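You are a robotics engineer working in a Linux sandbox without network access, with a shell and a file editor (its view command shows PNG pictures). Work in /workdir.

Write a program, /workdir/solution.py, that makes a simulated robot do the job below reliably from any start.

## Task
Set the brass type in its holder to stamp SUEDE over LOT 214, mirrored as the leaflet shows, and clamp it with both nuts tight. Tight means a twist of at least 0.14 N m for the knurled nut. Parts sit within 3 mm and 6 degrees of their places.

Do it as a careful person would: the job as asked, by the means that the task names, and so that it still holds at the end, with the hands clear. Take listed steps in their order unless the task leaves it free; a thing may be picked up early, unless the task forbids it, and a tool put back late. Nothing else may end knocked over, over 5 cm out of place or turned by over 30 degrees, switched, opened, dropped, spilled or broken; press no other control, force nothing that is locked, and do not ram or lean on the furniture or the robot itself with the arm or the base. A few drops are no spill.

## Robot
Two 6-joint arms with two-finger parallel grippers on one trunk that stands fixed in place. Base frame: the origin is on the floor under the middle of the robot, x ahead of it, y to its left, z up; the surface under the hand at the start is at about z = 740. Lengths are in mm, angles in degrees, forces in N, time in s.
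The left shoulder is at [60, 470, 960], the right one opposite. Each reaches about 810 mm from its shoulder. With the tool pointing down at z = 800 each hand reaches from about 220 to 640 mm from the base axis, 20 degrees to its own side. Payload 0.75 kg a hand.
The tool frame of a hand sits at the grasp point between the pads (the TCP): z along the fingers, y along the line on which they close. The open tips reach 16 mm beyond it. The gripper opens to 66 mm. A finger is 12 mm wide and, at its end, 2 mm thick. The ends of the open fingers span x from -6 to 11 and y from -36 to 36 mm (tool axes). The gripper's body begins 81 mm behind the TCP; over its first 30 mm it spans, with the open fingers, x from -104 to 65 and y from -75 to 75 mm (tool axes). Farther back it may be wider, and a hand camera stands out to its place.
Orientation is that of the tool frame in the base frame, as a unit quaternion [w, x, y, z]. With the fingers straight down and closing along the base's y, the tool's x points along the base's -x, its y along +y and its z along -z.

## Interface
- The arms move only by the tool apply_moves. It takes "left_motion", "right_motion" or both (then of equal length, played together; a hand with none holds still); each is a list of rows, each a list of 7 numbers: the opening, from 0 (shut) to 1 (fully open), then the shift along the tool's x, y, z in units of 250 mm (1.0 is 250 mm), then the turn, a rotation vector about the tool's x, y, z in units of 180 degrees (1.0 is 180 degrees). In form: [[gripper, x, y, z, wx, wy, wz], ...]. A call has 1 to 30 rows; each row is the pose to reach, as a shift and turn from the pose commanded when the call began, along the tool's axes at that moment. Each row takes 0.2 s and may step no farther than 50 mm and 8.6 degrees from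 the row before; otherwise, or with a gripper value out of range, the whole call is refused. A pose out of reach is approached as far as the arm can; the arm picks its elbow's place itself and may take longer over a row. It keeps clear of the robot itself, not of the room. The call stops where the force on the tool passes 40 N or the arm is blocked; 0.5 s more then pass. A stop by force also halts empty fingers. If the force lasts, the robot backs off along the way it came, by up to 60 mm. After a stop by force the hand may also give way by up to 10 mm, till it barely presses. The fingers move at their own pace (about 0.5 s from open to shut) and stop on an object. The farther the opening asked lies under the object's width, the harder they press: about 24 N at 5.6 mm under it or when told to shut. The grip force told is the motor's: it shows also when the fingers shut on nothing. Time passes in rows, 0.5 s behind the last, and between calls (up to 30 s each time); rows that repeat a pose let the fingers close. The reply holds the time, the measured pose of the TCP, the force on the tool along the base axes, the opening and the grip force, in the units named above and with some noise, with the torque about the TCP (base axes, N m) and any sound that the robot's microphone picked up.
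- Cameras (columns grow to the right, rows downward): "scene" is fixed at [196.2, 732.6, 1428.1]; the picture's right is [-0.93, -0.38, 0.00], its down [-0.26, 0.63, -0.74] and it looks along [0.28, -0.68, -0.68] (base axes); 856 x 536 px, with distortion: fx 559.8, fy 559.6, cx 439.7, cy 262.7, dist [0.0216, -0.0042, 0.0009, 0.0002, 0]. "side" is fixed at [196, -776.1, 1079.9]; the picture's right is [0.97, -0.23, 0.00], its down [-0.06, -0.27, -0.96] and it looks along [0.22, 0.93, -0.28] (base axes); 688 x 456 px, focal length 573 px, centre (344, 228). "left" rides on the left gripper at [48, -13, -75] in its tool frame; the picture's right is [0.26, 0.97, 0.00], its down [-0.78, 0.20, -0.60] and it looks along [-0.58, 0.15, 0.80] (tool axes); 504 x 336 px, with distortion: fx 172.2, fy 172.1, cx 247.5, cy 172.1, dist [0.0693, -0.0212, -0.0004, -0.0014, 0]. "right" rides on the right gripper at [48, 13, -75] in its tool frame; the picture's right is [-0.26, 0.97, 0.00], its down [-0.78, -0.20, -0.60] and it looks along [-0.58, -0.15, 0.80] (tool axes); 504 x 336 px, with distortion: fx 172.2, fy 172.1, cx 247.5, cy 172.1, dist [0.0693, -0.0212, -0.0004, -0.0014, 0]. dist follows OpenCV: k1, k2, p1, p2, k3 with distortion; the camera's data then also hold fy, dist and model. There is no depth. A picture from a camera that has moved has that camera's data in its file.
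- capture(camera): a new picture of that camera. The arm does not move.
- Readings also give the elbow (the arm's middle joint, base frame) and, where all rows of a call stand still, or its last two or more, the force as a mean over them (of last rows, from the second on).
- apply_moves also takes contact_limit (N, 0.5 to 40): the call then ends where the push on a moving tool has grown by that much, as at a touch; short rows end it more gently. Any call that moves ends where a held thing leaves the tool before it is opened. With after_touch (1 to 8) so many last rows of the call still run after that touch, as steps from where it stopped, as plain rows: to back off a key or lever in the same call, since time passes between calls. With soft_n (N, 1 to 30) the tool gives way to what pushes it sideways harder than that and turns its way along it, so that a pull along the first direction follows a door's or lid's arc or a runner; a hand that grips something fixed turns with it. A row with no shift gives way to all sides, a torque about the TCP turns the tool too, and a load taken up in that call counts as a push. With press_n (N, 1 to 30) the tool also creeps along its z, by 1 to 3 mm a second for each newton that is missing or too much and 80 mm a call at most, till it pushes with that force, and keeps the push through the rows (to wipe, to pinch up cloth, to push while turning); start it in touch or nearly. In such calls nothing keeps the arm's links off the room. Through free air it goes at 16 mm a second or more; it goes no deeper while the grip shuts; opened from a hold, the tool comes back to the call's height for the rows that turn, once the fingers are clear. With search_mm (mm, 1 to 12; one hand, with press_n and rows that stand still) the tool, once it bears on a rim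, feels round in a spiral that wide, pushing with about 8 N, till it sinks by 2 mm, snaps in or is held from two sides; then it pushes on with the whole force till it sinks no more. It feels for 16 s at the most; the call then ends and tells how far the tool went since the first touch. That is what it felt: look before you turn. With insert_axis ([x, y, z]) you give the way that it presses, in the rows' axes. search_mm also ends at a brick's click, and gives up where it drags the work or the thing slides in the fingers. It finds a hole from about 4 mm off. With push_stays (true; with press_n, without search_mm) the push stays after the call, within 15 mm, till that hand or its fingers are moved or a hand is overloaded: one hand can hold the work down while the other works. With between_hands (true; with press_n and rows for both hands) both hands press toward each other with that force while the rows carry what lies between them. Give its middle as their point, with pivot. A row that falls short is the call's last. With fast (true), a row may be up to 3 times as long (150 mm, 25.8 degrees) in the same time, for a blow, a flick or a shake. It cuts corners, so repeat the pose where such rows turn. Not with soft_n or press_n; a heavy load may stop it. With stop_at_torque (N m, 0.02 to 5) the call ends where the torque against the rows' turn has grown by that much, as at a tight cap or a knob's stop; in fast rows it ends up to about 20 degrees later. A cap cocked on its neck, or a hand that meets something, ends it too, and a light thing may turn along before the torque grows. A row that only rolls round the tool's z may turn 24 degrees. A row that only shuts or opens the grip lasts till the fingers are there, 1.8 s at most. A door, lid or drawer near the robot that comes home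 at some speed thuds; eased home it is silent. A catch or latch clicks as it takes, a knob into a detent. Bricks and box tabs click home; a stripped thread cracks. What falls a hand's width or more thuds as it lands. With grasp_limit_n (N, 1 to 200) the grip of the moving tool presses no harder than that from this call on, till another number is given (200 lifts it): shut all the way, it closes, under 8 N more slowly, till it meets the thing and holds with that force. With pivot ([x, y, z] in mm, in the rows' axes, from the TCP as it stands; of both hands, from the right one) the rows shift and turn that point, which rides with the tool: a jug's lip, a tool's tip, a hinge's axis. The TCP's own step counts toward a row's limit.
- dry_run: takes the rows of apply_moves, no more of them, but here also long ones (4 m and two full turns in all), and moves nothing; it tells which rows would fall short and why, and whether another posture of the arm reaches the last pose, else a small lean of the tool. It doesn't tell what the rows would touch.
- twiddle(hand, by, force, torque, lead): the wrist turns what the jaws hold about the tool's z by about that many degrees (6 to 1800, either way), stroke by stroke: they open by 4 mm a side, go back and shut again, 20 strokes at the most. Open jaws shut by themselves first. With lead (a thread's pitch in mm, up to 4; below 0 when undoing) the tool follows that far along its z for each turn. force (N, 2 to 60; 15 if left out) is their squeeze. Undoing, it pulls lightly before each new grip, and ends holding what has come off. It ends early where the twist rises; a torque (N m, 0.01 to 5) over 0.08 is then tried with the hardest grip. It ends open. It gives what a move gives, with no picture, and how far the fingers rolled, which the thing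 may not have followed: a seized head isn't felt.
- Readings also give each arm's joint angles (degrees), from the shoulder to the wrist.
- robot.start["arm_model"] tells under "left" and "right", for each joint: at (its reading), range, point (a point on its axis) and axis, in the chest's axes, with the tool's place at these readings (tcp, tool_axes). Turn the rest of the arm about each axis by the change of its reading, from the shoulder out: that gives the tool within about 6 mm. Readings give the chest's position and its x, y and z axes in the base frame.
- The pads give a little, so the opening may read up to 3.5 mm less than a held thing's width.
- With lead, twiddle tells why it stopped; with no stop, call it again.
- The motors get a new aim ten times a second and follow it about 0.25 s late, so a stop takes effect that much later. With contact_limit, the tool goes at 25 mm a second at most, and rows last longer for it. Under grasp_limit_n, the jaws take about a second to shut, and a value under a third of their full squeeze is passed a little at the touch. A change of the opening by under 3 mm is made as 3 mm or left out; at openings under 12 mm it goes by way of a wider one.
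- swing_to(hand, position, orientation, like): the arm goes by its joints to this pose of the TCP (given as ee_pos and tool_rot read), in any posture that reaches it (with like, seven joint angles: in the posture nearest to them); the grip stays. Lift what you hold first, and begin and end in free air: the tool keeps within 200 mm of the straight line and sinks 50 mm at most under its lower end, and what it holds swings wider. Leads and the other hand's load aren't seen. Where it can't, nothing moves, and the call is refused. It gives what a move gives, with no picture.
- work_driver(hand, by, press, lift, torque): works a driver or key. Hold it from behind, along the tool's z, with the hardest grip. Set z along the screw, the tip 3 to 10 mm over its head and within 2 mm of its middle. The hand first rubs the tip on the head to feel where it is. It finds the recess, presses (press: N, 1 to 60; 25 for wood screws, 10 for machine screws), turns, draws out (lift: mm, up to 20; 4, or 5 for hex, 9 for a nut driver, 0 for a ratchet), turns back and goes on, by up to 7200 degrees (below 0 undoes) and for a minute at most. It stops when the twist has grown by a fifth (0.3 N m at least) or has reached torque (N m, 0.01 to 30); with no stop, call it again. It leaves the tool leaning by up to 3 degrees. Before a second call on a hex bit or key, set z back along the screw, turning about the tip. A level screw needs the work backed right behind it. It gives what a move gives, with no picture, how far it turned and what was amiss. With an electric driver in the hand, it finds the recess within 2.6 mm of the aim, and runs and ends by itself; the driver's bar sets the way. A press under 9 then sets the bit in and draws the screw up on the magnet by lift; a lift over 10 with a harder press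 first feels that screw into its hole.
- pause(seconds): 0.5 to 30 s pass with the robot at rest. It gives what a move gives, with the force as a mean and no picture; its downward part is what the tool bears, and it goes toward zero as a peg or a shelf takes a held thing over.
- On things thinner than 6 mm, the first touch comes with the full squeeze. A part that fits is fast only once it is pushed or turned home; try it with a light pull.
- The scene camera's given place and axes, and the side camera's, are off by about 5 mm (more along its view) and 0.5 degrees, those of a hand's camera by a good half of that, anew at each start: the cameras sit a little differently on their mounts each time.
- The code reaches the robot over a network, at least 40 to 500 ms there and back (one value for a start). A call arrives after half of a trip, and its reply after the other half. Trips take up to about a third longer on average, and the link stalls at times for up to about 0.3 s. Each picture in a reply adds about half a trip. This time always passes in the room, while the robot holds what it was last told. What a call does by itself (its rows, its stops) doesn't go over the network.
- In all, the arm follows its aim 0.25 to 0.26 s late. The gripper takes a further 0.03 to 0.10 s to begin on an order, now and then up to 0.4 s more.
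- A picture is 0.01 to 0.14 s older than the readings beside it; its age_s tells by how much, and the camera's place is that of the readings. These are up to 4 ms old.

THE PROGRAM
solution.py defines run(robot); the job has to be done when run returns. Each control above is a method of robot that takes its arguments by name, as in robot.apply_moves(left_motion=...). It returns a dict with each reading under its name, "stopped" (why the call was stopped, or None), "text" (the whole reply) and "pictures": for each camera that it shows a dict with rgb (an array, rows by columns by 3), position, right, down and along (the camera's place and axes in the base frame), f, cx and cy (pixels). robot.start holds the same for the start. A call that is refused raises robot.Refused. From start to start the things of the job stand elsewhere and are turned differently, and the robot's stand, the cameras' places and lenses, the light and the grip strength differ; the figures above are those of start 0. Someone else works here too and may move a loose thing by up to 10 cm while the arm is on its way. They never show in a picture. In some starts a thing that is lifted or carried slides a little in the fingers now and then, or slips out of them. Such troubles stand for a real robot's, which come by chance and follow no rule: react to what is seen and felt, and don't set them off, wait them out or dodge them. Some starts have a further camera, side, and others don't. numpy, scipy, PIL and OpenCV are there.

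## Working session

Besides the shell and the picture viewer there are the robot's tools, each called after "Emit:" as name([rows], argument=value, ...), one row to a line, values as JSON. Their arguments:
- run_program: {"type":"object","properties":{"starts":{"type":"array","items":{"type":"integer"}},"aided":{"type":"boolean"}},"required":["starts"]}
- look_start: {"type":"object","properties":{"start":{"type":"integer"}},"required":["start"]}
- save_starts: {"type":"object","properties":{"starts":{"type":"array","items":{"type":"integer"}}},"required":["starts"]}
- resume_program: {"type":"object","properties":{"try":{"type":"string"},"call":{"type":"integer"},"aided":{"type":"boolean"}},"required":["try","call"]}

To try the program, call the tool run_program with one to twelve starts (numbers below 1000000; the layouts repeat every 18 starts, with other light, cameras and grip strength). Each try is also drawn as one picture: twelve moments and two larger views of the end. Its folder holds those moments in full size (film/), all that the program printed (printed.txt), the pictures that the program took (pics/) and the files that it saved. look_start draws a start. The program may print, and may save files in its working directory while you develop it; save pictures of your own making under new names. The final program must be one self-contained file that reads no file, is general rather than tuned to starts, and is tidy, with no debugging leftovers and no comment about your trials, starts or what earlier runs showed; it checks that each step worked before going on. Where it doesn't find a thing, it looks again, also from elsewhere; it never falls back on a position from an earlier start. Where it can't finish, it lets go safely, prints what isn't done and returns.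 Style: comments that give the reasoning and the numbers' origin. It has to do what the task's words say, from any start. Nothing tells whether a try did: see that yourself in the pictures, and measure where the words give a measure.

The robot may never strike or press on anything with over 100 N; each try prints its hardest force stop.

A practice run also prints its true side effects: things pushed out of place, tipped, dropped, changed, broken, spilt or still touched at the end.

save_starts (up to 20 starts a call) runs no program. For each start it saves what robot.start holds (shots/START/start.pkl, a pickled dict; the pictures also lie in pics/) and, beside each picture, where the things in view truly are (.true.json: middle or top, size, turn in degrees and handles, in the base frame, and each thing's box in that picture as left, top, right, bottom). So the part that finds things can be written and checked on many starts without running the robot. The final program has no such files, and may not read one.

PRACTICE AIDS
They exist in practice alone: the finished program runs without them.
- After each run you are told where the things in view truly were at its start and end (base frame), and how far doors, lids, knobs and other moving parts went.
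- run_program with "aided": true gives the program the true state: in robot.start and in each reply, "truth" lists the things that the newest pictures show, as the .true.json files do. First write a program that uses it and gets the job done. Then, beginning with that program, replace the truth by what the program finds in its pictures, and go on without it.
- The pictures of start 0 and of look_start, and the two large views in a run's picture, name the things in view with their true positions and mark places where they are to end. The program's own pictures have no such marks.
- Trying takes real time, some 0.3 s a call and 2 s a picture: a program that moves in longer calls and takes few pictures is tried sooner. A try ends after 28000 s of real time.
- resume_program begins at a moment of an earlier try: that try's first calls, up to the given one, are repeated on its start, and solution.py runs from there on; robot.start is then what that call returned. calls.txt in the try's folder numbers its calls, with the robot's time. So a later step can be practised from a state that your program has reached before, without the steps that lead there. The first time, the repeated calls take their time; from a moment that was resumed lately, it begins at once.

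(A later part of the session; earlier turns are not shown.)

```bash
cd /workdir && cat src/10_util.py src/20_camera.py src/25_hand.py src/dev.py
```

```text
import copy
import functools
import itertools
from typing import NamedTuple

import cv2
import numpy as np
from scipy import ndimage
from scipy.spatial import ConvexHull
from scipy.spatial.transform import Rotation

rad, deg, norm = np.radians, np.degrees, np.linalg.norm
X, Y, Z = np.eye(3)
DOWN = np.diag([-1.0, 1.0, -1.0])   # fingers down, closing along y
MAT_Z = 740.0                       # the mat's top defines the height of all that is measured


class Trouble(Exception):
    """A step did not work out; the caller looks again and tries another way."""


class Lost(Trouble):
    """A thing is not where it was thought to be."""

    def __init__(self, thing, why="is not where it was expected"):
        super().__init__(f"the {thing.name} {why}")
        self.thing = thing


# ---------------------------------------------------------------- poses (4 x 4 matrices, mm)

def turn(vector):
    return cv2.Rodrigues(np.asarray(vector, float))[0]


def turn_of(R):
    return Rotation.from_matrix(R).as_rotvec()


def about(axis, degrees):
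    return turn(np.asarray(axis, float) * rad(degrees))


def pose(p=(0, 0, 0), R=None):
    T = np.eye(4)
    T[:3, 3] = p
    if R is not None:
        T[:3, :3] = R
    return T


def inv(T):
    return pose(-T[:3, :3].T @ T[:3, 3], T[:3, :3].T)


def apply(T, points):
    return np.asarray(points, float) @ T[:3, :3].T + T[:3, 3]


def shifted(T, by):
    return pose(T[:3, 3] + by, T[:3, :3])


def between(A, B, share):
    R = turn(turn_of(B[:3, :3] @ A[:3, :3].T) * share) @ A[:3, :3]
    return pose(A[:3, 3] + share * (B[:3, 3] - A[:3, 3]), R)


def angle(A, B):
    """Degrees between the orientations of two poses."""
    return deg(np.arccos(np.clip((np.sum(A[:3, :3] * B[:3, :3]) - 1) / 2, -1, 1)))


def tilt(T):
    return deg(np.arccos(np.clip(T[2, 2], -1, 1)))


def yaw(T):
    return deg(np.arctan2(T[1, 0] - T[0, 1], T[0, 0] + T[1, 1]))


def unit(v):
    return v / np.maximum(norm(v, axis=-1, keepdims=True), 1e-9)


def wrap(value, period):
    return (value + period / 2) % period - period / 2


def nearest_rotation(M):
    u, _, v = np.linalg.svd(M)
    return u @ v


# ---------------------------------------------------------------- pictures

MAT_COLOUR = np.array([0.82, 1.0, 1.23])    # the blue mat's r : g : b under neutral light


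def white_balance(rgb):
    """Gains that give the mat, the one large blue thing in view, its neutral colour."""
    c = cv2.GaussianBlur(rgb, (0, 0), 1.5).reshape(-1, 3) + 1.0
    c = c[(c[:, 2] > 1.08 * c[:, 0]) & (c[:, 2] > 1.03 * c[:, 1]) & (c[:, 2] > 50)]
    if len(c) < 500:
        return np.ones(3)
    blueness = c[:, 2] / c[:, 0]
    c = c[blueness > np.percentile(blueness, 40)]
    return MAT_COLOUR / np.median(c / c[:, 1:2], axis=0)


def is_mat(rgb):
    r, g, b = cv2.split(cv2.GaussianBlur(rgb, (0, 0), 1.5) + 4)
    return (b > 1.22 * r) & (b > 1.09 * g) & (g > 1.08 * r) & (b > 35) & (b < 1.55 * g)


def ramp(value, none, full):
    return np.clip((value - none) / (full - none), 0, 1)


def colour_classes(rgb):
    """How much each pixel looks like each material (0 to 1); brightness counts from the mat's."""
    mat = is_mat(rgb)
    r, g, b = cv2.split(cv2.GaussianBlur(rgb, (0, 0), 0.6) + 6)
    light = r + g + b
    light /= np.median(light[mat]) if mat.sum() > 500 else 330
    yellow, tint = (g - b) / g, np.ptp([r, g, b], axis=0) / g
    gold = ramp(yellow, 0.3, 0.42) * ramp(r / g, 0.85, 0.95) * ramp(r / g, 1.7, 1.5)
    black = np.maximum(ramp(light, 0.85, 0.6) * ramp(tint, 0.4, 0.25), ramp(light, 0.36, 0.24))
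    classes = dict(
        mat=mat, gold=gold, red=ramp(r / g, 1.5, 1.9), blue=ramp(b / g, 1.33, 1.45),
        brass=np.maximum(gold, ramp(light, 0.9, 0.7) * ramp(b / r, 1.15, 1.0)),
        steel=np.maximum(black * ramp(yellow, 0.2, 0.1),
                         ramp(light, 1.45, 1.15) * ramp(tint, 0.28, 0.16)),     # black, or gleaming
        grey=ramp(light, 0.8, 1.1) * ramp(tint, 0.28, 0.16),
        wood=ramp(light, 0.9, 1.2) * ramp(yellow, 0.08, 0.14) * ramp(r / g, 1.03, 1.08))
    return {name: (255 * share).astype(np.uint8) for name, share in classes.items()}


def sample(image, uv):
    """The image's values at pixel positions of any shape (..., 2)."""
    flat = uv.reshape(-1, 2).astype(np.float32)
    grid = np.resize(flat, (len(flat) // 1024 + 1, 1024, 2))    # remap limits the side lengths
    out = cv2.remap(image, grid, None, cv2.INTER_LINEAR, borderMode=cv2.BORDER_REPLICATE)
    return out.reshape(-1, *image.shape[2:])[:len(flat)].reshape(uv.shape[:-1] + image.shape[2:])


class View:
    """A colour-balanced picture with the pose T of its camera."""

    def __init__(self, picture, gains):
        self.rgb = (picture["rgb"] * gains).astype(np.float32)
        self.tone = np.sqrt(self.rgb)                               # evens out dark and bright edges
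        self.classes = colour_classes(self.rgb)
        axes = np.array([picture["right"], picture["down"], picture["along"]], float).T
        self.T = pose(picture["position"], nearest_rotation(axes))
        self.f = np.array([picture["f"], picture.get("fy", picture["f"])], float)
        self.c = np.array([picture["cx"], picture["cy"]]) - 0.5     # to array indices
        self.dist = np.array(picture.get("dist", np.zeros(5)), float)
        self.clear = np.ones(self.rgb.shape[:2], np.float32)        # 0 where the fingers are

    @property
    def eye(self):
        return self.T[:3, 3]

    def pixels(self, points):
        c = (np.asarray(points, float) - self.eye) @ self.T[:3, :3]
        z = np.maximum(c[..., 2], 1e-3)
        x, y = np.clip(c[..., 0] / z, -20, 20), np.clip(c[..., 1] / z, -20, 20)
        r2 = np.minimum(x * x + y * y, 3.4)     # the lens model folds back beyond the corners
        k1, k2, p1, p2, k3 = self.dist
        g = 1 + r2 * (k1 + r2 * (k2 + r2 * k3))
        u = x * g + 2 * p1 * x * y + p2 * (r2 + 2 * x * x)
        v = y * g + 2 * p2 * x * y + p1 * (r2 + 2 * y * y)
        return np.stack([u, v], -1) * self.f + self.c

    def rays(self, uv):
        """Directions of sight in the camera's own axes."""
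        K = np.array([[self.f[0], 0, self.c[0]], [0, self.f[1], self.c[1]], [0, 0, 1]])
        xy = cv2.undistortPointsIter(np.asarray(uv, float).reshape(-1, 1, 2), K, self.dist,
                                     None, None, (cv2.TERM_CRITERIA_COUNT, 20, 0))
        return np.c_[xy[:, 0], np.ones(len(xy))]

    def sees(self, uv):
        height, width = self.clear.shape
        inside = (uv > 2).all(-1) & (uv[..., 0] < width - 3) & (uv[..., 1] < height - 3)
        return inside & (sample(self.clear, uv) > 0.99)

    def without(self, solids):
        """The same view, less what the convex solids (each given by its corners) cover."""
        hidden = np.zeros(self.clear.shape, np.uint8)
        for corners in solids:
            corners = corners[(corners - self.eye) @ self.T[:3, 2] > 4]
            if len(corners) > 2:
                cv2.fillConvexPoly(hidden, cv2.convexHull(self.pixels(corners).astype(np.int32)), 1)
        view = copy.copy(self)
        view.clear = self.clear * (1 - cv2.dilate(hidden, np.ones((3, 3))))
        return view


def grid_ridges(view):
    """Sub-pixel points on the mat's light lines: position, normal and strength."""
    grey = np.log(view.rgb @ np.float32([0.4, 0.4, 0.2]) + 8)
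    x, sigma = np.arange(-5.0, 6), 1.15
    bell = np.exp(-x * x / 2 / sigma ** 2)
    bell /= bell.sum()
    second = (x * x / sigma ** 4 - 1 / sigma ** 2) * bell
    kernels = bell, x / sigma ** 2 * bell, second - second.sum() * bell
    gx, gy, gxx, gyy, gxy = (cv2.sepFilter2D(grey, -1, kernels[i], kernels[j])
                             for i, j in ((1, 0), (0, 1), (2, 0), (0, 2), (1, 1)))
    mean, spread = (gxx + gyy) / 2, np.hypot((gxx - gyy) / 2, gxy)
    strength = np.maximum(spread - mean, 1e-6)
    keep = ndimage.minimum_filter(is_mat(view.rgb) & (view.clear > 0), 5, mode="constant")
    a = 0.5 * np.arctan2(cv2.GaussianBlur(-2 * gxy * strength * keep, (0, 0), 1.2),
                         cv2.GaussianBlur((gyy - gxx) * strength * keep, (0, 0), 1.2))
    normal = np.stack([np.cos(a), np.sin(a)], -1)
    offset = normal * ((gx * normal[..., 0] + gy * normal[..., 1]) / strength)[..., None]
    keep &= (strength > 0.012) & (abs(offset) < 0.6).all(-1) & (abs(mean + spread) < 0.4 * strength)
    return np.argwhere(keep)[:, ::-1] + offset[keep], normal[keep], strength[keep]


def locate_on_grid(view, rough):
    """The camera's true pose from the mat's 10 mm grid, or None.

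    Every fifth line is bolder, so x and y are known modulo 50 mm. With `rough`, view.T may be
    off by several degrees and 15 mm; else by about a degree and 3 mm.
    """
    uv, normal, strength = grid_ridges(view)
    if len(uv) < 400:
        return None
    R, height = view.T[:3, :3], view.eye[2] - MAT_Z
    ray = view.rays(uv)
    keep = (unit(ray) @ R[2] < -0.45) & (norm(ray[:, :2], axis=1) < 1.5)
    if keep.sum() < 400:
        return None
    uv, normal, strength, ray = uv[keep], normal[keep], strength[keep], ray[keep]
    across = view.rays(uv + normal)
    plane = unit(np.cross(ray, view.rays(uv + normal[:, ::-1] * [-1, 1])))

    # Each line lies along x or y, which gives a first orientation and tells the two apart.
    for _ in range(25 if rough else 1):
        n = plane @ R.T
        along = (abs(n[:, 1]) < abs(n[:, 0])).astype(int)
        skew = n[np.arange(len(n)), along]
        if rough:
            J, w = np.cross(n, np.eye(3)[along]), strength ** 2 / (1 + (skew / 0.2) ** 2) ** 2
            R = turn(-np.linalg.solve((J.T * w) @ J + 1e-9 * np.eye(3), J.T @ (w * skew))) @ R
    axis, rows, straight = 1 - along, np.arange(len(uv)), abs(skew) < 0.25

    # Height and phase are the strongest 10 mm period in the patch that shows both families best.
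    d = ray @ R.T
    slope, ground = d[rows, axis] / -d[:, 2], d[:, :2] / -d[:, 2:] * height
    w = straight * strength * unit(d)[:, 2] ** 2
    seeds = ground[::25]
    support = [np.exp(-((seeds[:, None] - ground[axis == a]) ** 2).sum(2) / 2450) @ w[axis == a]
               for a in (0, 1)]
    distance = norm(ground - seeds[np.argmax(np.minimum(*support))], axis=1)
    w = w * np.exp(-distance ** 2 / 3200)
    heights = height + np.linspace(-1, 1, 101) * (25 if rough else 5)
    waves = np.array([np.exp(0.2j * np.pi * np.outer(heights, slope[axis == a])) @ w[axis == a]
                      for a in (0, 1)])
    best = np.argmax(abs(waves).sum(0))
    eye = np.r_[-np.angle(waves[:, best]) * 5 / np.pi, heights[best]]

    # Gauss-Newton on the distances to the nearest lines, growing outward from that patch.
    for radius, scale in ((40, 2), (40, 1.5), (50, 1), (65, 1), (80, 0.8), (100, 0.8), (130, 0.7),
                          (170, 0.6), (250, 0.5), (400, 0.5), (400, 0.4), (400, 0.4)):
        d, d_across = ray @ R.T, across @ R.T
        slope = d[rows, axis] / -d[:, 2]
        mm_per_px = abs(eye[2] * (d_across[rows, axis] / -d_across[:, 2] - slope)) + 1e-6
        place = eye[axis] + eye[2] * slope
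        line = np.round(place / 10)
        miss = (place - 10 * line) / mm_per_px
        gradient = (np.eye(3)[axis] + slope[:, None] * Z) * eye[2] / -d[:, 2:]
        J = np.c_[axis == 0, axis == 1, slope, np.cross(d, gradient)] / mm_per_px[:, None]
        usable = straight & (mm_per_px < 2)
        w = usable * (distance < radius) * np.minimum(strength / np.median(strength), 2)
        w = w / (1 + (miss / scale) ** 2) ** 2
        H = (J.T * w) @ J + np.diag([1e-3] * 3 + [1e3] * 3)
        step = -np.linalg.solve(H, J.T @ (w * miss))
        eye, R = eye + step[:3], turn(step[3:]) @ R
    fits = usable & (abs(miss) < 0.5)
    if (fits.sum() < 400 or strength[fits].sum() < 0.8 * strength[usable].sum()
            or 0.3 * np.sqrt(np.diag(np.linalg.inv(H))[:3]).max() > 0.3):
        return None
    if not rough:
        return pose(np.r_[view.eye[:2] + wrap(eye[:2] - view.eye[:2], 10), MAT_Z + eye[2]], R)
    for a in (0, 1):
        groups = [strength[fits & (axis == a) & (line % 5 == k)] for k in range(5)]
        bold = np.array([g.mean() if len(g) > 10 else 0 for g in groups])
        if bold.min() == 0 or bold.max() < 1.15 * np.sort(bold)[-2]:
            return None
        eye[a] -= 10 * np.argmax(bold)
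    return pose(eye + MAT_Z * Z, R)



# ---------------------------------------------------------------- the hand's shape

TIP = 16.0          # the fingertips lie this far beyond the TCP
PAD_X = 3.3         # and the middle of their 11.5 mm width this far along the tool's x


def finger_points(gap, heights, across=4):
    """Points on both fingers (side, height over the tip, ...), as measured by touch and camera.

    A finger is a wedge that grows wider and thicker from its tip; its inner face leans outward.
    """
    d = np.asarray(heights, float)[:, None, None]
    x = PAD_X - 0.04 * d + np.linspace(-1, 1, across)[:, None] * (5.75 + 0.29 * d)
    y = gap / 2 + np.concatenate([0.075 * d, np.minimum(2 + 0.42 * d, 31)], -1)
    points = np.stack(np.broadcast_arrays(x, y, TIP - d), -1).reshape(len(d), -1, 3)
    return np.array([points, points * [1, -1, 1]])


def finger_solids(tool, gap):
    slices = apply(tool, finger_points(gap, np.r_[-0.7, 4:82:4], 6))
    return [np.vstack(pair) for finger in slices for pair in zip(finger, finger[1:])]


def box_points(x0, x1, y0, y1, z0, z1, spacing=14):
    """Points on a box's lower face and up its corners."""
    x, y, z = (np.linspace(a, b, int((b - a) / spacing) + 2) for a, b in ((x0, x1), (y0, y1), (z0, z1)))
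    return np.array([p for p in itertools.product(x, y, z)
                     if p[2] == z1 or (p[0] in (x0, x1) and p[1] in (y0, y1))])


# Rail, motor, camera and wrist, as the other hand's camera shows them.
PALM = np.vstack([box_points(-40, 28, -80, 80, -112, -67), box_points(-106, -38, -28, 28, -135, -81),
                  box_points(26, 65, -28, 28, -95, -60), box_points(-40, 40, -40, 40, -230, -112, 40)])
PALM_CORNERS = PALM[ConvexHull(PALM).vertices]


def hand_points(gap):
    """Points on the hand, and how much more room than the fingertips each should be given."""
    fingers = finger_points(gap, [0, 2, 4, 6, 8, 10, 12, 15, 18, 22, 27, 33, 40, 48, 58, 70]).reshape(-1, 3)
    points = np.vstack([fingers, PALM])
    return points, np.clip((-10 - points[:, 2]) / 10, 0, 6)

# ---- development only
import pickle, time, traceback, builtins
np.set_printoptions(precision=2,suppress=True,linewidth=170)
class Spy:
    def __init__(s,r): s.r=r; s.start=r.start; s.Refused=r.Refused; s.log=[('start',{},r.start)]; s.truth=r.start.get('truth'); s.now=0
    def __getattr__(s,name):
        def call(**kw):
            rep=getattr(s.r,name)(**kw); slim=dict(rep,pictures={c:{k:v for k,v in p.items() if k!='rgb'} for c,p in rep.get('pictures',{}).items()})
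            s.log.append((name,kw,slim)); s.now=rep.get('time_s',s.now); return rep
        return call
VIEWS=[]; DUMP={}; SPY=[]
def say(*a):
    with open('say.txt','a') as f: builtins.print(f'[{len(SPY[0].log)-1} {SPY[0].now:.0f}s]',*a,file=f)
_look=Arm.look
def look(self,*a,**k):
    v=_look(self,*a,**k); v.meta=dict(call=len(self.robot.log)-1,T=v.T,arm=self.name,gains=self.gains,gap=self.gap,cam=self.camera,q=v.q,located=v.located); VIEWS.append(v.meta); return v
Arm.look=look
_place=Arm.place
def place(self,v):
    _place(self,v)
    if hasattr(v,'meta'): v.meta.update(T=v.T,cam=self.camera)
Arm.place=place
FOLLOW=DUMP['follow']=[]
_follow=Arm.follow
def follow(self,path,opening=None,ease=True,learning=.35,**o):
    q0,free=self.q,learning>0; _follow(self,path,opening,ease,learning,**o)
    FOLLOW.append(dict(call=len(self.robot.log)-1,arm=self.name,q0=q0,path=path,q=self.q,bias=self.bias.copy(),ease=ease,free=free,cmd=self.command,shoulder=self.shoulder))
Arm.follow=follow
def state_of(b):
    th=lambda t:t and dict(name=t.name,T=t.T,score=t.score,parts=[(p.outline,p.z0,p.z1) for p in t.shape.parts])
    L=b.layout
    return dict(fits=[a.fit.copy() for a in b.arms],sight=[list(a.sightings) for a in b.arms],bias=[a.bias.copy() for a in b.arms],
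        layout=L and dict(low=L.low,high=L.high,middle=L.middle,front=L.front,fixtures=[th(t) for t in L.fixtures]),
        holder=th(b.holder),rest=th(b.rest),loose=[th(t) for t in b.loose],fitted=[th(t) for t in b.fitted])
def checkpoint(b,key,**more):
    th=lambda t:t and dict(name=t.name,T=t.T,score=t.score,parts=[(p.outline,p.z0,p.z1) for p in t.shape.parts])
    s=state_of(b); s.update(call=len(b.robot.log)-1,held=th(b.held),active=b.active and b.active.name,more=more,origin=b.origin,placed={k:b.fitted.index(t) for k,t in b.placed.items() if t in b.fitted},
        arms=[{k:copy.deepcopy(v) for k,v in a.__dict__.items() if k not in('robot','reply')} for a in b.arms],
        plain={k:copy.deepcopy(v) for k,v in b.__dict__.items() if k not in('placed','astray','robot','arms','layout','holder','rest','loose','fitted','active','held','random') and isinstance(v,(int,float,dict,set,list,tuple))})
    DUMP.setdefault(key,s)
def thing_of(t):
    if t is None: return None
    if t['name'] in SHAPES: return Thing(t['name'],t['T'],score=t['score'])
    parts=[Prism(*p) for p in t['parts']]
    return Thing(t['name'],t['T'],Shape(parts,[p.edges(1.8) if t['name']=='type' else p.edges(200) for p in parts]),t['score'])
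def restore(spy,s):
    b=Job.__new__(Job); b.travel_z=TRAVEL_Z; b.robot=spy; b.arms=[]; b.random=np.random.default_rng(0); b.__dict__.update(s.get('plain',{}))
    for a in s['arms']:
        arm=Arm.__new__(Arm); arm.__dict__.update(a); arm.robot=spy; b.arms.append(arm)
        if arm.name+'_ee_pos' in spy.start: arm.take(spy.start)
    L=b.layout=Layout.__new__(Layout); L.__dict__.update(s['layout']); L.fixtures=[thing_of(t) for t in L.fixtures]
    L.leaflet=L.fixtures[0]; L.boards=[t for t in L.fixtures if t.name=='board']
    b.holder,b.rest,b.held=(thing_of(s[k]) for k in ('holder','rest','held'))
    b.loose=[thing_of(t) for t in s['loose']]; b.fitted=[thing_of(t) for t in s['fitted']]
    b.astray=[]; b.placed={k:b.fitted[i] for k,i in s.get('placed',{}).items()}; b.origin=s.get('origin')
    b.active={a.name:a for a in b.arms}.get(s['active']); return b
def dump(spy):
    import resource
    say('END cpu',round(time.process_time()),'MB',resource.getrusage(0).ru_maxrss//1024)
    pickle.dump(dict(log=spy.log,views=VIEWS,dump=DUMP),open('log.pkl','wb'))
def truth_miss(b,name,T):
    """estimate minus the nearest true thing, in the frame tied to the holder"""
    rep=b.robot.log[-1][2]
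    if not rep.get('truth'): return ''
    th=rep['truth']; th=th['things'] if isinstance(th,dict) else th
    h=[t for t in th if 'holder' in t['name']]
    if h and 'off' not in DUMP and b.holder: DUMP['off']=(apply(b.holder.T,[0,-3.1,0])-h[0]['centre'])*[1,1,0]
    if 'off' not in DUMP or not th: return ''
    t=min(th,key=lambda t:norm(T[:3,3]-DUMP['off']-t['centre']))
    return f"true{T[:3,3]-DUMP['off']-t['centre']} yaw {wrap(yaw(T)-t['yaw'],180):.0f} tilt {tilt(T):.0f}/{t['tilt']}"
real_run=run
def main(spy): real_run(spy)
def run(robot):
    spy=Spy(robot); SPY.append(spy)
    try: main(spy)
    except Exception as e:
        say(traceback.format_exc()); builtins.print('EXC',repr(e)[:100])
    finally: dump(spy)
```

```bash
cd /workdir && cat src/30_arm.py src/40_shapes.py
```

```text
# ---------------------------------------------------------------- the arm

# From arm_model: upper arm (300 mm long, cranked by 59.55), forearm, wrist to TCP.
UPPER, CRANK, FOREARM, HAND = 305.85, np.arctan2(59.55, 300), 300.0, 199.8
# Joints: heading, shoulder, elbow, forearm roll, wrist pitch, wrist roll. These limits stay
# inside the real ones, and off the stretched elbow and the straight wrist.
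LOWEST, HIGHEST = rad([-150, -40, 29, -100, 14, -168]), rad([150, 67.5, 165, 100, 120, 168])
OPEN = 66.0
TRUNK_X = 180.0     # by dry_run, the robot keeps its hands ahead of x = 171 at the most
# Small turns, the smallest first.
TWISTS = np.array([turn(v) for v in sorted(rad(list(itertools.product(np.arange(-3, 4) * 0.6, repeat=3))), key=norm)])


def joint_frames(shoulder, q):
    """Tool pose, and each joint's axis and a point on it."""
    heading = turn(Z * q[0])
    elbow = shoulder + heading @ [np.sin(q[1] + CRANK), 0, np.cos(q[1] + CRANK)] * UPPER
    fore = heading @ turn(Y * (q[1] + q[2] - np.pi / 2))
    wrist = elbow + fore[:, 0] * FOREARM
    hand = fore @ turn(X * q[3]) @ turn(Y * q[4])
    R = (hand @ turn(X * q[5]))[:, ::-1] * [-1, 1, 1]
    axes = np.array([Z, heading[:, 1], heading[:, 1], fore[:, 0], hand[:, 1], hand[:, 0]])
    points = np.array([shoulder, shoulder, elbow, wrist, wrist, wrist])
    return pose(wrist + hand[:, 0] * HAND, R), axes, points


def solve_joints(shoulder, T):
    """Elbow-up joint angles for tool poses (..., 4, 4); NaN where out of reach."""
    R = T[..., :3, :3]
    wrist = T[..., :3, 3] - R[..., 2] * HAND - shoulder
    out, span = norm(wrist[..., :2], axis=-1), norm(wrist, axis=-1)
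    cosine = (UPPER ** 2 + span ** 2 - FOREARM ** 2) / (2 * UPPER * span)
    upper = np.arctan2(out, wrist[..., 2]) - np.arccos(np.where(cosine < 1, cosine, np.nan))
    fore = np.arctan2(out - UPPER * np.sin(upper), wrist[..., 2] - UPPER * np.cos(upper))
    heading = np.arctan2(wrist[..., 1], wrist[..., 0])
    c, s = np.cos(heading), np.sin(heading)
    ahead = np.stack([c * np.sin(fore), s * np.sin(fore), np.cos(fore)], -1)
    side = np.stack([-s, c, 0 * c], -1)
    M = np.stack([ahead, side, np.cross(ahead, side)], -2) @ R
    return np.stack([heading, upper - CRANK, fore - upper + CRANK,
                     np.arctan2(M[..., 1, 2], -M[..., 2, 2]), np.arccos(M[..., 0, 2].clip(-1, 1)),
                     np.arctan2(M[..., 0, 1], -M[..., 0, 0])], -1)


def weight_torques(q):
    """Rough gravity torque on each joint (N m), for links of 0.8, 0.7 and 0.9 kg."""
    q1, q2, q3, q4 = (q[..., j] for j in range(1, 5))
    level, steep = np.sin(q1 + q2), -np.cos(q1 + q2)
    hand = 0.79 * (level * np.cos(q4) - steep * np.cos(q3) * np.sin(q4))
    elbow = 3.68 * level + hand
    return np.stack([0 * q1, 6.0 * np.sin(q1 + CRANK) + elbow, elbow,
                     -0.79 * level * np.sin(q3) * np.sin(q4),
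                     0.79 * (level * np.cos(q3) * np.cos(q4) - steep * np.sin(q4)), 0 * q1], -1)


class Arm:
    """One arm with its camera. Poses are true ones, in the frame of the mat's grid.

    The readings differ from the truth by joint offsets, wrist sag, the camera's seat and the
    grid's phase; all are fitted to the camera poses that the grid gives.
    """

    # Unknowns and their expected sizes: 6 joint offsets, wrist sag (per N m), the camera's
    # turn and shift on its seat, the shoulder's shift against the grid.
    SPREAD = np.r_[rad([0.7, 0.5, 0.5, 3, 3, 3, 0.1, 0.3, 0.3, 0.3]), 3.5, 3.5, 3.5, 30, 30, 1.5]
    TYPICAL = np.r_[np.zeros(6), rad(-0.2), np.zeros(9)]

    def __init__(self, robot, name):
        self.robot, self.name = robot, name
        self.side = 1.0 if name == "left" else -1.0
        start = robot.start
        model, chest = start["arm_model"][name], np.array(start["chest position"], float)
        self.shoulder = np.round(chest) + model["point"][1]
        self.gains = white_balance(start["pictures"][name]["rgb"])
        # The camera's nominal seat, as the robot's description gives it.
        right, along = [0.2561 * self.side, 0.9667, 0], [-0.5768, 0.153 * self.side, 0.8024]
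        self.seat = pose([48.1, -12.8 * self.side, -74.2],
                         nearest_rotation(np.array([right, np.cross(along, right), along]).T))
        self.fit, self.sightings = self.TYPICAL.copy(), []
        self.drift = np.zeros(3)        # what the last close picture left unexplained
        self.bias = np.zeros((2, 6))    # learnt corrections of the friction band's two edges
        self.trim = np.zeros(3)         # a further shift of the aim, learnt at one place
        self.opening = OPEN
        self.take(start)
        self.command = self.nominal(self.q - self.band(self.q).mean(0))

    # ---- kinematics and calibration

    def nominal(self, q):
        return joint_frames(self.shoulder, q)[0]

    def joint_errors(self, q):
        return self.fit[:6] + self.fit[6] * weight_torques(q) * [0, 0, 0, 1, 1, 0]

    def tool_at(self, q):
        return shifted(self.nominal(q + self.joint_errors(q)), self.fit[13:] + self.drift)

    @property
    def tool(self):
        return self.tool_at(self.q)

    @property
    def camera(self):
        """The camera's true pose in the tool frame."""
        return pose(self.seat[:3, 3] + self.fit[10:13], turn(self.fit[7:10]) @ self.seat[:3, :3])

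    def joints_for(self, T):
        q = solve_joints(self.shoulder + self.fit[13:] + self.drift, T)
        return q - self.joint_errors(q)

    def slack(self, T):
        """Degrees left to the nearest joint limit at tool poses T; negative if out of reach.

        The trunk is a limit too; 3 mm from it count as a degree.
        """
        q = self.joints_for(T)
        ahead = (T[..., 0, :3] @ PALM_CORNERS.T).min(-1) + T[..., 0, 3] - self.fit[13] - TRUNK_X
        return np.nan_to_num(np.minimum(deg(np.minimum(q - LOWEST, HIGHEST - q).min(-1)), ahead / 3), nan=-99)

    def calibrate(self):
        """Robust least squares over the sightings, to about 0.3 mm and 0.1 degrees each."""
        self.drift = np.zeros(3)
        precision = np.r_[np.full(3, 1 / 0.3), np.full(3, 1 / rad(0.1))]
        for scale in (1e3, 10, 4, 3) if len(self.sightings) < 12 else (3,):
            H, g = np.diag(self.SPREAD ** -2), (self.TYPICAL - self.fit) / self.SPREAD ** 2
            for q, seen in self.sightings:
                T, axes, points = joint_frames(self.shoulder + self.fit[13:], q + self.joint_errors(q))
                C, J = T @ self.camera, np.zeros((6, 16))
                J[:, :6] = np.c_[np.cross(axes, C[:3, 3] - points), axes].T
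                J[:, 6] = J[:, 3:5] @ weight_torques(q)[3:5]
                J[3:, 7:10] = J[:3, 10:13] = T[:3, :3]
                J[:3, 13:] = np.eye(3)
                miss = np.r_[wrap(seen[:3, 3] - C[:3, 3], 50), turn_of(seen[:3, :3] @ C[:3, :3].T)]
                J, miss = J * precision[:, None], miss * precision
                w = 1 / (1 + miss @ miss / 6 / scale ** 2)
                H, g = H + w * J.T @ J, g + w * J.T @ miss
            self.fit = self.fit + np.linalg.solve(H, g)

    def look(self):
        """Takes a picture, locates it on the grid if it can, and learns from that."""
        view = View(self.robot.capture(camera=self.name)["pictures"][self.name], self.gains)
        self.q = solve_joints(self.shoulder, view.T @ inv(self.seat))
        view.q, view.arm = self.q, self
        view.T = self.tool @ self.camera
        view = view.without(finger_solids(self.tool, self.gap))
        rough = len(self.sightings) < 6
        view.located = locate_on_grid(view, rough)
        if view.located is not None:
            self.sightings.append((self.q, view.located))
            while len(self.sightings) > 40:     # the fit needs varied postures: thin out the most alike
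                qs = np.array([q for q, _ in self.sightings])
                del self.sightings[(norm(qs[:, None] - qs, axis=-1) + 99 * np.tri(len(qs))).min(1).argmin()]
            self.calibrate()
        self.place(view)
        self.drift = self.drift + (view.T @ inv(self.camera) - self.tool)[:3, 3]
        return view

    def place(self, view):
        """Gives the view its best known pose."""
        view.T = self.tool_at(view.q) @ self.camera
        if view.located is not None:
            view.T = pose(view.eye + wrap(view.located[:3, 3] - view.eye, 50), view.located[:3, :3])

    # ---- readings

    def take(self, reply):
        """Joint angles come in steps of 0.1 degrees; the finer TCP reading sharpens them."""
        self.reply = reply
        self.gap = reply[self.name + "_finger_gap"]
        q = rad(np.delete(reply[self.name + "_joint angles"], 2)) * np.where(
            [1, 0, 0, 1, 0, 1], -self.side, 1)
        T, axes, points = joint_frames(self.shoulder, q)
        w, x, y, z = reply[self.name + "_tool_rot"]
        miss = np.r_[reply[self.name + "_ee_pos"] - T[:3, 3],
                     turn_of(Rotation.from_quat([x, y, z, w]).as_matrix() @ T[:3, :3].T)]
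        precision = np.r_[np.full(3, rad(0.04) / 0.05), np.ones(3)]
        J = np.c_[np.cross(axes, T[:3, 3] - points), axes].T * precision[:, None]
        self.q = q + np.linalg.solve(J.T @ J + np.eye(6), J.T @ (miss * precision))

    # ---- motion

    def band(self, q):
        """Where each joint rests against its aim after rising and after falling.

        Friction and sag both grow with the load; the figures (degrees, and degrees per N m)
        are a line fit to the readings after free moves.
        """
        load = weight_torques(q)
        return self.bias + rad([[-0.17, -0.51, -0.57, -0.11, -0.17, -0.2]
                                + load * [0, 0.11, 0.18, 0.65, 0.4, 0],
                                [0.15, 0.51, 0.36, 0.14, 0.2, 0.14]
                                + load * [0, 0.28, 0.11, 0.65, 0.4, 0]])

    def aim_for(self, q, way):
        """The command that brings the joints to q, `way` being +1, -1 or 0 (at ease) for each."""
        low, high = self.band(q)
        return shifted(self.nominal(q - (low + high) / 2 + way * (high - low) / 2), self.trim)

    def send(self, commands, opening=None, hold=0, turning=8.2, touching=False, **options):
        """Plays commanded poses as rows, splitting those that step too far.

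        Friction alone reads as up to 35 N in a stretched arm. So where a touch is expected, a stop on
        force, on torque or at a joint's end is no fault; the caller judges by where the tool has got to.
        """
        if opening is not None:
            self.opening = float(np.clip(opening, 0, OPEN))
        rows, last = [], self.command
        for T in commands:
            parts = int(max(norm(T[:3, 3] - last[:3, 3]) / 48, angle(T, last) / turning)) + 1
            rows += [between(last, T, (k + 1) / parts) for k in range(parts)]
            last = T
        rows += [last] * hold
        for first in range(0, len(rows), 30):
            steps = [inv(self.command) @ T for T in rows[first:first + 30]]
            motion = np.round([[self.opening / OPEN, *T[:3, 3] / 250, *turn_of(T[:3, :3]) / np.pi]
                               for T in steps], 4)
            self.take(self.robot.apply_moves(**{self.name + "_motion": motion.tolist()}, **options))
            self.command = self.command @ pose(motion[-1, 1:4] * 250, turn(motion[-1, 4:] * np.pi))
            stopped = self.reply["stopped"]
            if stopped or "out of reach" in self.reply["text"]:
                # The robot has changed the command to the pose that holds the arm where it is.
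                # After a stop, that lies about three quarters of the sag over the reading.
                self.command = between(self.nominal(self.q), self.aim_for(self.q, 0), 0.75 if stopped else 1)
                if touching and (not stopped or "force" in stopped or "torque" in stopped):
                    say('  force stop', stopped)  # DEV
                    return
                raise Trouble(f"the {self.name} arm was stopped: {stopped or 'out of reach'}")

    def follow(self, path, opening=None, ease=True, learning=0.35, **options):
        """Goes through joint positions, one a row, leading each joint by its friction.

        With `ease` the aim ends in the middle of the friction band, where nothing creeps, but
        that last step jolts a stretched arm by millimetres. The band is corrected by a share
        (`learning`) of the miss; 0 suits moves into contact.
        """
        if learning:
            self.trim = np.zeros(3)
        path = np.vstack([self.q, path])
        if np.isnan(path).any():
            raise Trouble("a straight move leaves the arm's reach")
        ways = np.clip(np.diff(path, axis=0) / rad(0.04), -1, 1)
        commands = [self.aim_for(q, way) for q, way in zip(path, [ways[0], *ways])]
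        if ease:
            commands += [commands[-1], commands[-1], self.aim_for(path[-1], 0)]
        self.send(commands, opening, touching=not learning, **options)
        miss = self.q - path[-1]
        if learning and abs(miss).max() > rad(3):       # free moves end within a degree
            raise Trouble(f"the {self.name} arm did not get where it was sent")
        last_run = (np.diff(path, axis=0)[::-1] * np.cumprod(ways[::-1] * ways[-1] > 0, axis=0)).sum(0)
        way = ways[-1] * (abs(last_run) > rad(0.25))
        self.bias += learning * miss.clip(-rad(1), rad(1)) * abs(way) * np.where([way > 0, way < 0], 1, 0.55)

    def swing_path(self, start, end):
        """A straight line in joint space, at up to 35 mm and 7 degrees a row."""
        way = norm((self.tool_at(start) - self.tool_at(end))[:3, 3])
        rows = int(max(way / 35, deg(abs(end - start)).max() / 7)) + 1
        return start + np.outer(np.r_[np.arange(1, rows) / rows, 1 - 0.2 / rows, 1], end - start)

    def line_path(self, start, end, step):
        """A straight line between tool poses, at `step` mm a row; NaN where out of reach."""
        rows = int(max(norm((end - start)[:3, 3]) / step, angle(start, end) / 5)) + 1
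        return self.joints_for(np.array([between(start, end, (k + 1) / rows) for k in range(rows)]))

    def swing(self, q, opening=None, **options):
        self.follow(self.swing_path(self.q, q), opening, **options)

    def line(self, T, opening=None, step=12.0, **options):
        self.follow(self.line_path(self.tool, T, step), opening, **options)

    def nudge(self, T, step=2.0):
        """A short, slow line that may end in contact."""
        self.line(T, step=step, ease=False, learning=0)

    def approach(self, T, back, learning=0, **options):
        """Comes to T in a straight line from T shifted by `back`, with every joint moving.

        A joint that stands still is anywhere in its friction band, but one that moves is at the
        band's edge. So the tool also turns by a degree or two about the TCP on its way.
        """
        starts = np.tile(shifted(T, back), (len(TWISTS), 1, 1))
        starts[:, :3, :3] = TWISTS @ T[:3, :3]
        runs = deg(self.joints_for(T) - self.joints_for(starts))
        start = starts[np.argmax(np.nan_to_num(abs(runs) / [0.4, 0.5, 0.8, 0.8, 0.8, 0.8]).min(1).clip(0, 1))]
        shares = np.r_[0, np.linspace(0, 1, 5 + int(norm(back) / 10))]
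        self.follow(np.vstack([self.line_path(self.tool, start, 12),
                               self.joints_for(np.array([between(start, T, s) for s in shares]))]),
                    ease=False, learning=learning, **options)

    def settle(self, T, back, sideways, height, against=0 * Z, **options):
        """Repeats a short approach, which scatters by about 0.7 mm, until the TCP is close to T's.

        The aim is trimmed by the mean miss. A miss along `against` is meant, and doesn't count.
        """
        for tries in range(14):
            self.approach(T, back, **options)
            miss = (self.tool - T)[:3, 3]
            miss -= against * (miss @ against)
            allowance = 1 + 0.2 * max(tries - 3, 0)
            if norm(miss[:2]) < sideways * allowance and abs(miss[2]) < height * allowance:
                return
            if norm(miss) > 9:
                break
            self.trim = (self.trim - miss / (tries + 1.7)).clip(-5, 5)
        raise Trouble(f"the {self.name} arm does not get to its place")

    def grip(self, opening):
        for _ in range(3):              # a stop on force halts the fingers too
            self.send([], opening, hold=4, touching=True)
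            if not self.reply["stopped"]:
                return
        raise Trouble(f"the {self.name} hand is jammed")

    def spin(self, degrees, **options):
        """Rolls the wrist alone, so that the tool's axis stays where it is. Returns how far."""
        start, parts = self.q[5], int(abs(degrees) / 160) + 1
        for _ in range(parts):
            self.send([self.command @ pose(R=about(Z, degrees / parts))], turning=22, **options)
            if self.reply["stopped"]:
                return deg(self.q[5] - start)
        return degrees

    @property
    def twist(self):
        """The torque (N m) against a forward spin. It is the roll motor's alone, so only that
        joint's friction is in it: 0.03 on average, scattering by 0.045 from move to move."""
        return -np.dot(self.reply[self.name + "_moment"], self.nominal(self.q)[:3, 2])

    def resync(self):
        """In free air: an absolute move, after which the commanded pose is known again."""
        self.trim = np.zeros(3)
        T = self.aim_for(self.q, 0)
        x, y, z, w = Rotation.from_matrix(T[:3, :3]).as_quat().tolist()
        self.take(self.robot.swing_to(hand=self.name, position=T[:3, 3].tolist(),
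                                      orientation=[w, x, y, z],
                                      like=self.reply[self.name + "_joint angles"]))
        self.command = T



# ---------------------------------------------------------------- shapes

def outline_marks(outline, z, spacing):
    """Points along a closed outline at height z, each with the outline's direction there."""
    corners = np.c_[outline, np.full(len(outline), z)]
    return np.vstack([line_marks(a, b, spacing) for a, b in zip(corners, np.roll(corners, -1, 0))])


def line_marks(a, b, spacing):
    a, b = np.asarray(a, float), np.asarray(b, float)
    count = max(round(norm(b - a) / spacing), 1)
    return np.c_[a + np.outer((np.arange(count) + 0.5) / count, b - a), [unit(b - a)] * count]


def rectangle(x0, x1, y0, y1):
    return np.array([[x0, y0], [x1, y0], [x1, y1], [x0, y1]], float)


def circle(diameter, x=0.0, y=0.0, corners=20):
    a = np.arange(corners) * 2 * np.pi / corners
    return np.c_[x + np.cos(a) * diameter / 2, y + np.sin(a) * diameter / 2]


class Prism:
    """A convex outline (anticlockwise) drawn up from z0 to z1."""

    def __init__(self, outline, z0, z1):
        self.outline, self.z0, self.z1 = outline, z0, z1
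        self.corners = np.vstack([np.c_[outline, np.full(len(outline), z)] for z in (z0, z1)])
        sides = unit(np.roll(outline, -1, 0) - outline)[:, ::-1] * [1, -1]
        self.normals = np.vstack([np.c_[sides, np.zeros(len(sides))], Z, -Z])
        self.offsets = (self.corners @ self.normals.T).max(0)

    def edges(self, spacing):
        uprights = self.outline if len(self.outline) == 4 else []
        return np.vstack([outline_marks(self.outline, z, spacing) for z in (self.z0, self.z1)]
                         + [line_marks([*c, self.z0], [*c, self.z1], spacing) for c in uprights])

    def distance(self, points):
        """Beyond the nearest face; negative inside."""
        return (points @ self.normals.T - self.offsets).max(-1)

    def hides(self, points, eye):
        """Whether the lines of sight from the eye to the points pass through the solid."""
        room, rate = self.offsets - 0.15 - points @ self.normals.T, (eye - points) @ self.normals.T
        reach = room / np.where(abs(rate) < 1e-9, 1e-9, rate)
        return np.where(rate < 0, reach, 0).max(1) < np.where(rate >= 0, reach, 1).min(1)


class Shape:
    """Convex parts, and marks (point and direction) on the edges that a picture shows."""

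    def __init__(self, parts, marks):
        self.parts, self.marks = parts, np.vstack(marks)
        self.corners = np.vstack([part.corners for part in parts])

    def distance(self, points):
        return np.min([part.distance(points) for part in self.parts], axis=0)

    def hides(self, points, eye):
        return np.any([part.hides(points, eye) for part in self.parts], axis=0)


def box(x0, x1, y0, y1, z0, z1):
    return Prism(rectangle(x0, x1, y0, y1), z0, z1)


# Each sort's width (mm) and its mirrored glyph, traced from close pictures: outlines in tenths
# of a mm about the middle of the face, holes after a "/". B and 7 are spares, known only so
# that they are not taken for something else.
SORTS = {
    "S": (20, "-13,67 -41,56 -42,26 -19,36 -4,40 12,37 16,30 8,21 -21,6 -39,-8 -47,-25 -48,-37 "
              "-40,-52 -25,-62 0,-68 18,-67 46,-54 46,-22 21,-38 7,-42 -9,-40 -15,-32 -7,-20 "
              "24,-4 40,9 47,23 48,35 41,49 28,59 11,66"),
    "U": (22, "-70,67 -70,-17 -68,-32 -55,-50 -28,-64 0,-67 28,-64 55,-50 68,-32 70,-17 70,67 "
              "38,67 37,-21 28,-34 0,-40 -28,-34 -37,-21 -38,67"),
    "E": (19, "49,67 -49,67 -49,40 15,40 15,13 -47,13 -47,-12 15,-12 15,-41 -50,-41 -50,-67 49,-67"),
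    "D": (22, "75,67 3,67 -22,62 -48,50 -64,36 -75,11 -75,-11 -62,-38 -43,-54 -17,-64 10,-67 75,-67"
              "/41,40 -4,39 -26,31 -41,12 -41,-12 -26,-30 -2,-39 41,-41"),
    "L": (15, "51,67 17,67 17,-41 -52,-41 -52,-67 51,-67"),
    "O": (18, "0,67 -30,62 -54,48 -70,26 -76,0 -70,-26 -54,-48 -30,-62 0,-67 30,-62 54,-48 70,-26 "
              "76,0 70,26 54,48 30,62/0,41 -23,35 -40,20 -46,0 -40,-20 -23,-35 0,-41 23,-35 40,-20 "
              "46,0 40,20 23,35"),
    "T": (16, "-67,67 -67,41 -17,41 -17,-67 17,-67 17,41 67,41 67,67"),
    "2": (15, "50,54 24,66 1,67 -15,63 -34,50 -43,30 -41,11 -31,-10 -6,-41 -53,-41 -53,-67 55,-67 "
              "55,-58 8,-10 -5,7 -8,18 -5,32 8,38 24,36 50,19"),
    "1": (12, "-18,67 -18,-67 18,-67 18,67"),
    "4": (17, "-41,67 -41,0 -57,-2 -57,-27 -41,-28 -41,-67 -6,-67 -6,-28 58,-27 58,-11 -23,67"
              "/-7,14 7,-1 -7,-1"),
    "B": (21, "57,67 -5,67 -22,64 -40,51 -46,35 -38,8 -54,-7 -59,-26 -52,-48 -36,-60 -12,-67 57,-67"
              "/24,-12 -12,-12 -24,-26 -15,-39 24,-41/24,40 -3,40 -12,28 -2,15 24,14"),
    "7": (15, "-54,67 -54,59 17,-67 47,-56 -8,41 54,41 54,67"),
}
GLYPHS = {name: [np.array([p.split(",") for p in loop.split()], float) / 10
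                 for loop in outlines.split("/")] for name, (_, outlines) in SORTS.items()}
WIDTH = {"spacer": 9, **{name: width for name, (width, _) in SORTS.items()}}

# All further sizes were measured in pictures located on the grid.
BODY, FOOT, FOOT_HEIGHT, FACE = 16.0, 22.0, 7.8, 12.7       # FACE: glyph over a type's middle
NUT, NUT_HEIGHT = 22.0, 9.0
BAR_WIDTH, BAR_HEIGHT, STUD_X, STUD_HEIGHT = 20.6, 5.0, 82.0, 14.0
HOLDER_TOP, POCKET_END, POCKET_DEPTH, ROW_Y = MAT_Z + 23.7, 51.7, 8.0, 19.3
BOARD_TOP, BAR_ON_REST = MAT_Z + 10, MAT_Z + 18.3


def piece_shape(width, bottom, top, glyph=()):
    """A body on a wider foot, x along the row. Bevels make it look 0.2 mm smaller all round."""
    x, body, foot, step = width / 2 - 0.2, BODY / 2 - 0.2, FOOT / 2 - 0.2, bottom + FOOT_HEIGHT
    parts = [box(-x, x, -foot, foot, bottom, step), box(-x, x, -body, body, step, top)]
    marks = np.vstack([part.edges(1.8) for part in parts])
    marks = marks[(abs(marks[:, 2] - step) > 0.01) | (abs(marks[:, 1]) > body - 0.01)]
    return Shape(parts, [marks] + [outline_marks(loop, FACE, 0.9) for loop in glyph])


def nut_shape():
    disc = Prism(circle(NUT - 0.4), -NUT_HEIGHT / 2, NUT_HEIGHT / 2)
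    return Shape([disc], [disc.edges(1.8)] + [outline_marks(circle(6.2), z, 1) for z in (disc.z0, disc.z1)])


def bar_shape():
    bar = box(-95, 95, -BAR_WIDTH / 2, BAR_WIDTH / 2, -BAR_HEIGHT / 2, BAR_HEIGHT / 2)
    return Shape([bar], [bar.edges(4)] + [outline_marks(circle(7, x), bar.z1, 1) for x in (-STUD_X, STUD_X)])


def rest_shape():
    """The bar's wooden rest, about the bar's middle: a base and two cross-pieces."""
    parts = [box(-104, 104, -20, 20, -18.3, -14)] + [box(x - 6, x + 6, -20, 20, -18.3, -2.5) for x in (-55, 55)]
    return Shape(parts, [parts[0].edges(50)])


def holder_shape():
    """Origin on top, between the studs; the red stripe lies toward -y."""
    block = box(-98, 98, -45.7, 39.5, MAT_Z - HOLDER_TOP, 0)
    studs = [Prism(circle(5.6, x, corners=12), 0, STUD_HEIGHT) for x in (-STUD_X, STUD_X)]
    marks = [outline_marks(block.outline, 0, 4), outline_marks(rectangle(-40, 40, -42.7, -35.7), 0.3, 1.5)]
    marks += [outline_marks(rectangle(-POCKET_END, POCKET_END, y - 11.75, y + 11.75), 0, 4)
              for y in (-ROW_Y, ROW_Y)]
    return Shape([block] + studs, marks + [outline_marks(stud.outline, stud.z1, 2) for stud in studs])


SHAPES = {name: piece_shape(WIDTH[name], -13, 10.6, GLYPHS[name]) for name in SORTS}
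SHAPES.update(spacer=piece_shape(9, -10, 9.8), nut=nut_shape(), bar=bar_shape(), rest=rest_shape(),
              holder=holder_shape())
BLANKS = {width: piece_shape(width, -13, 10.6) for width in (12, 15, 17, 19, 22)}


class Thing:
    """A shape at a pose. A type whose glyph has not been read yet is named "type"."""

    def __init__(self, name, T, shape=None, score=1.0):
        self.name, self.T, self.shape, self.score = name, T, shape or SHAPES[name], score
        self.kind = "type" if name in SORTS else name

    @property
    def at(self):
        return self.T[:3, 3]

    @property
    def corners(self):
        return apply(self.T, self.shape.corners)

    @property
    def solids(self):
        return [apply(self.T, part.corners) for part in self.shape.parts]

    def moved(self, by):
        return Thing(self.name, by @ self.T, self.shape, self.score)

    def distance(self, points):
        return self.shape.distance(apply(inv(self.T), points))

    def hides(self, points, eye):
        return self.shape.hides(apply(inv(self.T), points), apply(inv(self.T), eye))

    def beside(self, xy):
        """How far points lie outside its outline from above; negative inside."""
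        outline = Prism(cv2.convexHull(np.float32(self.corners[:, :2]))[:, 0].astype(float), 0, 1)
        return (xy @ outline.normals[:-2, :2].T - outline.offsets[:-2]).max(-1)
```

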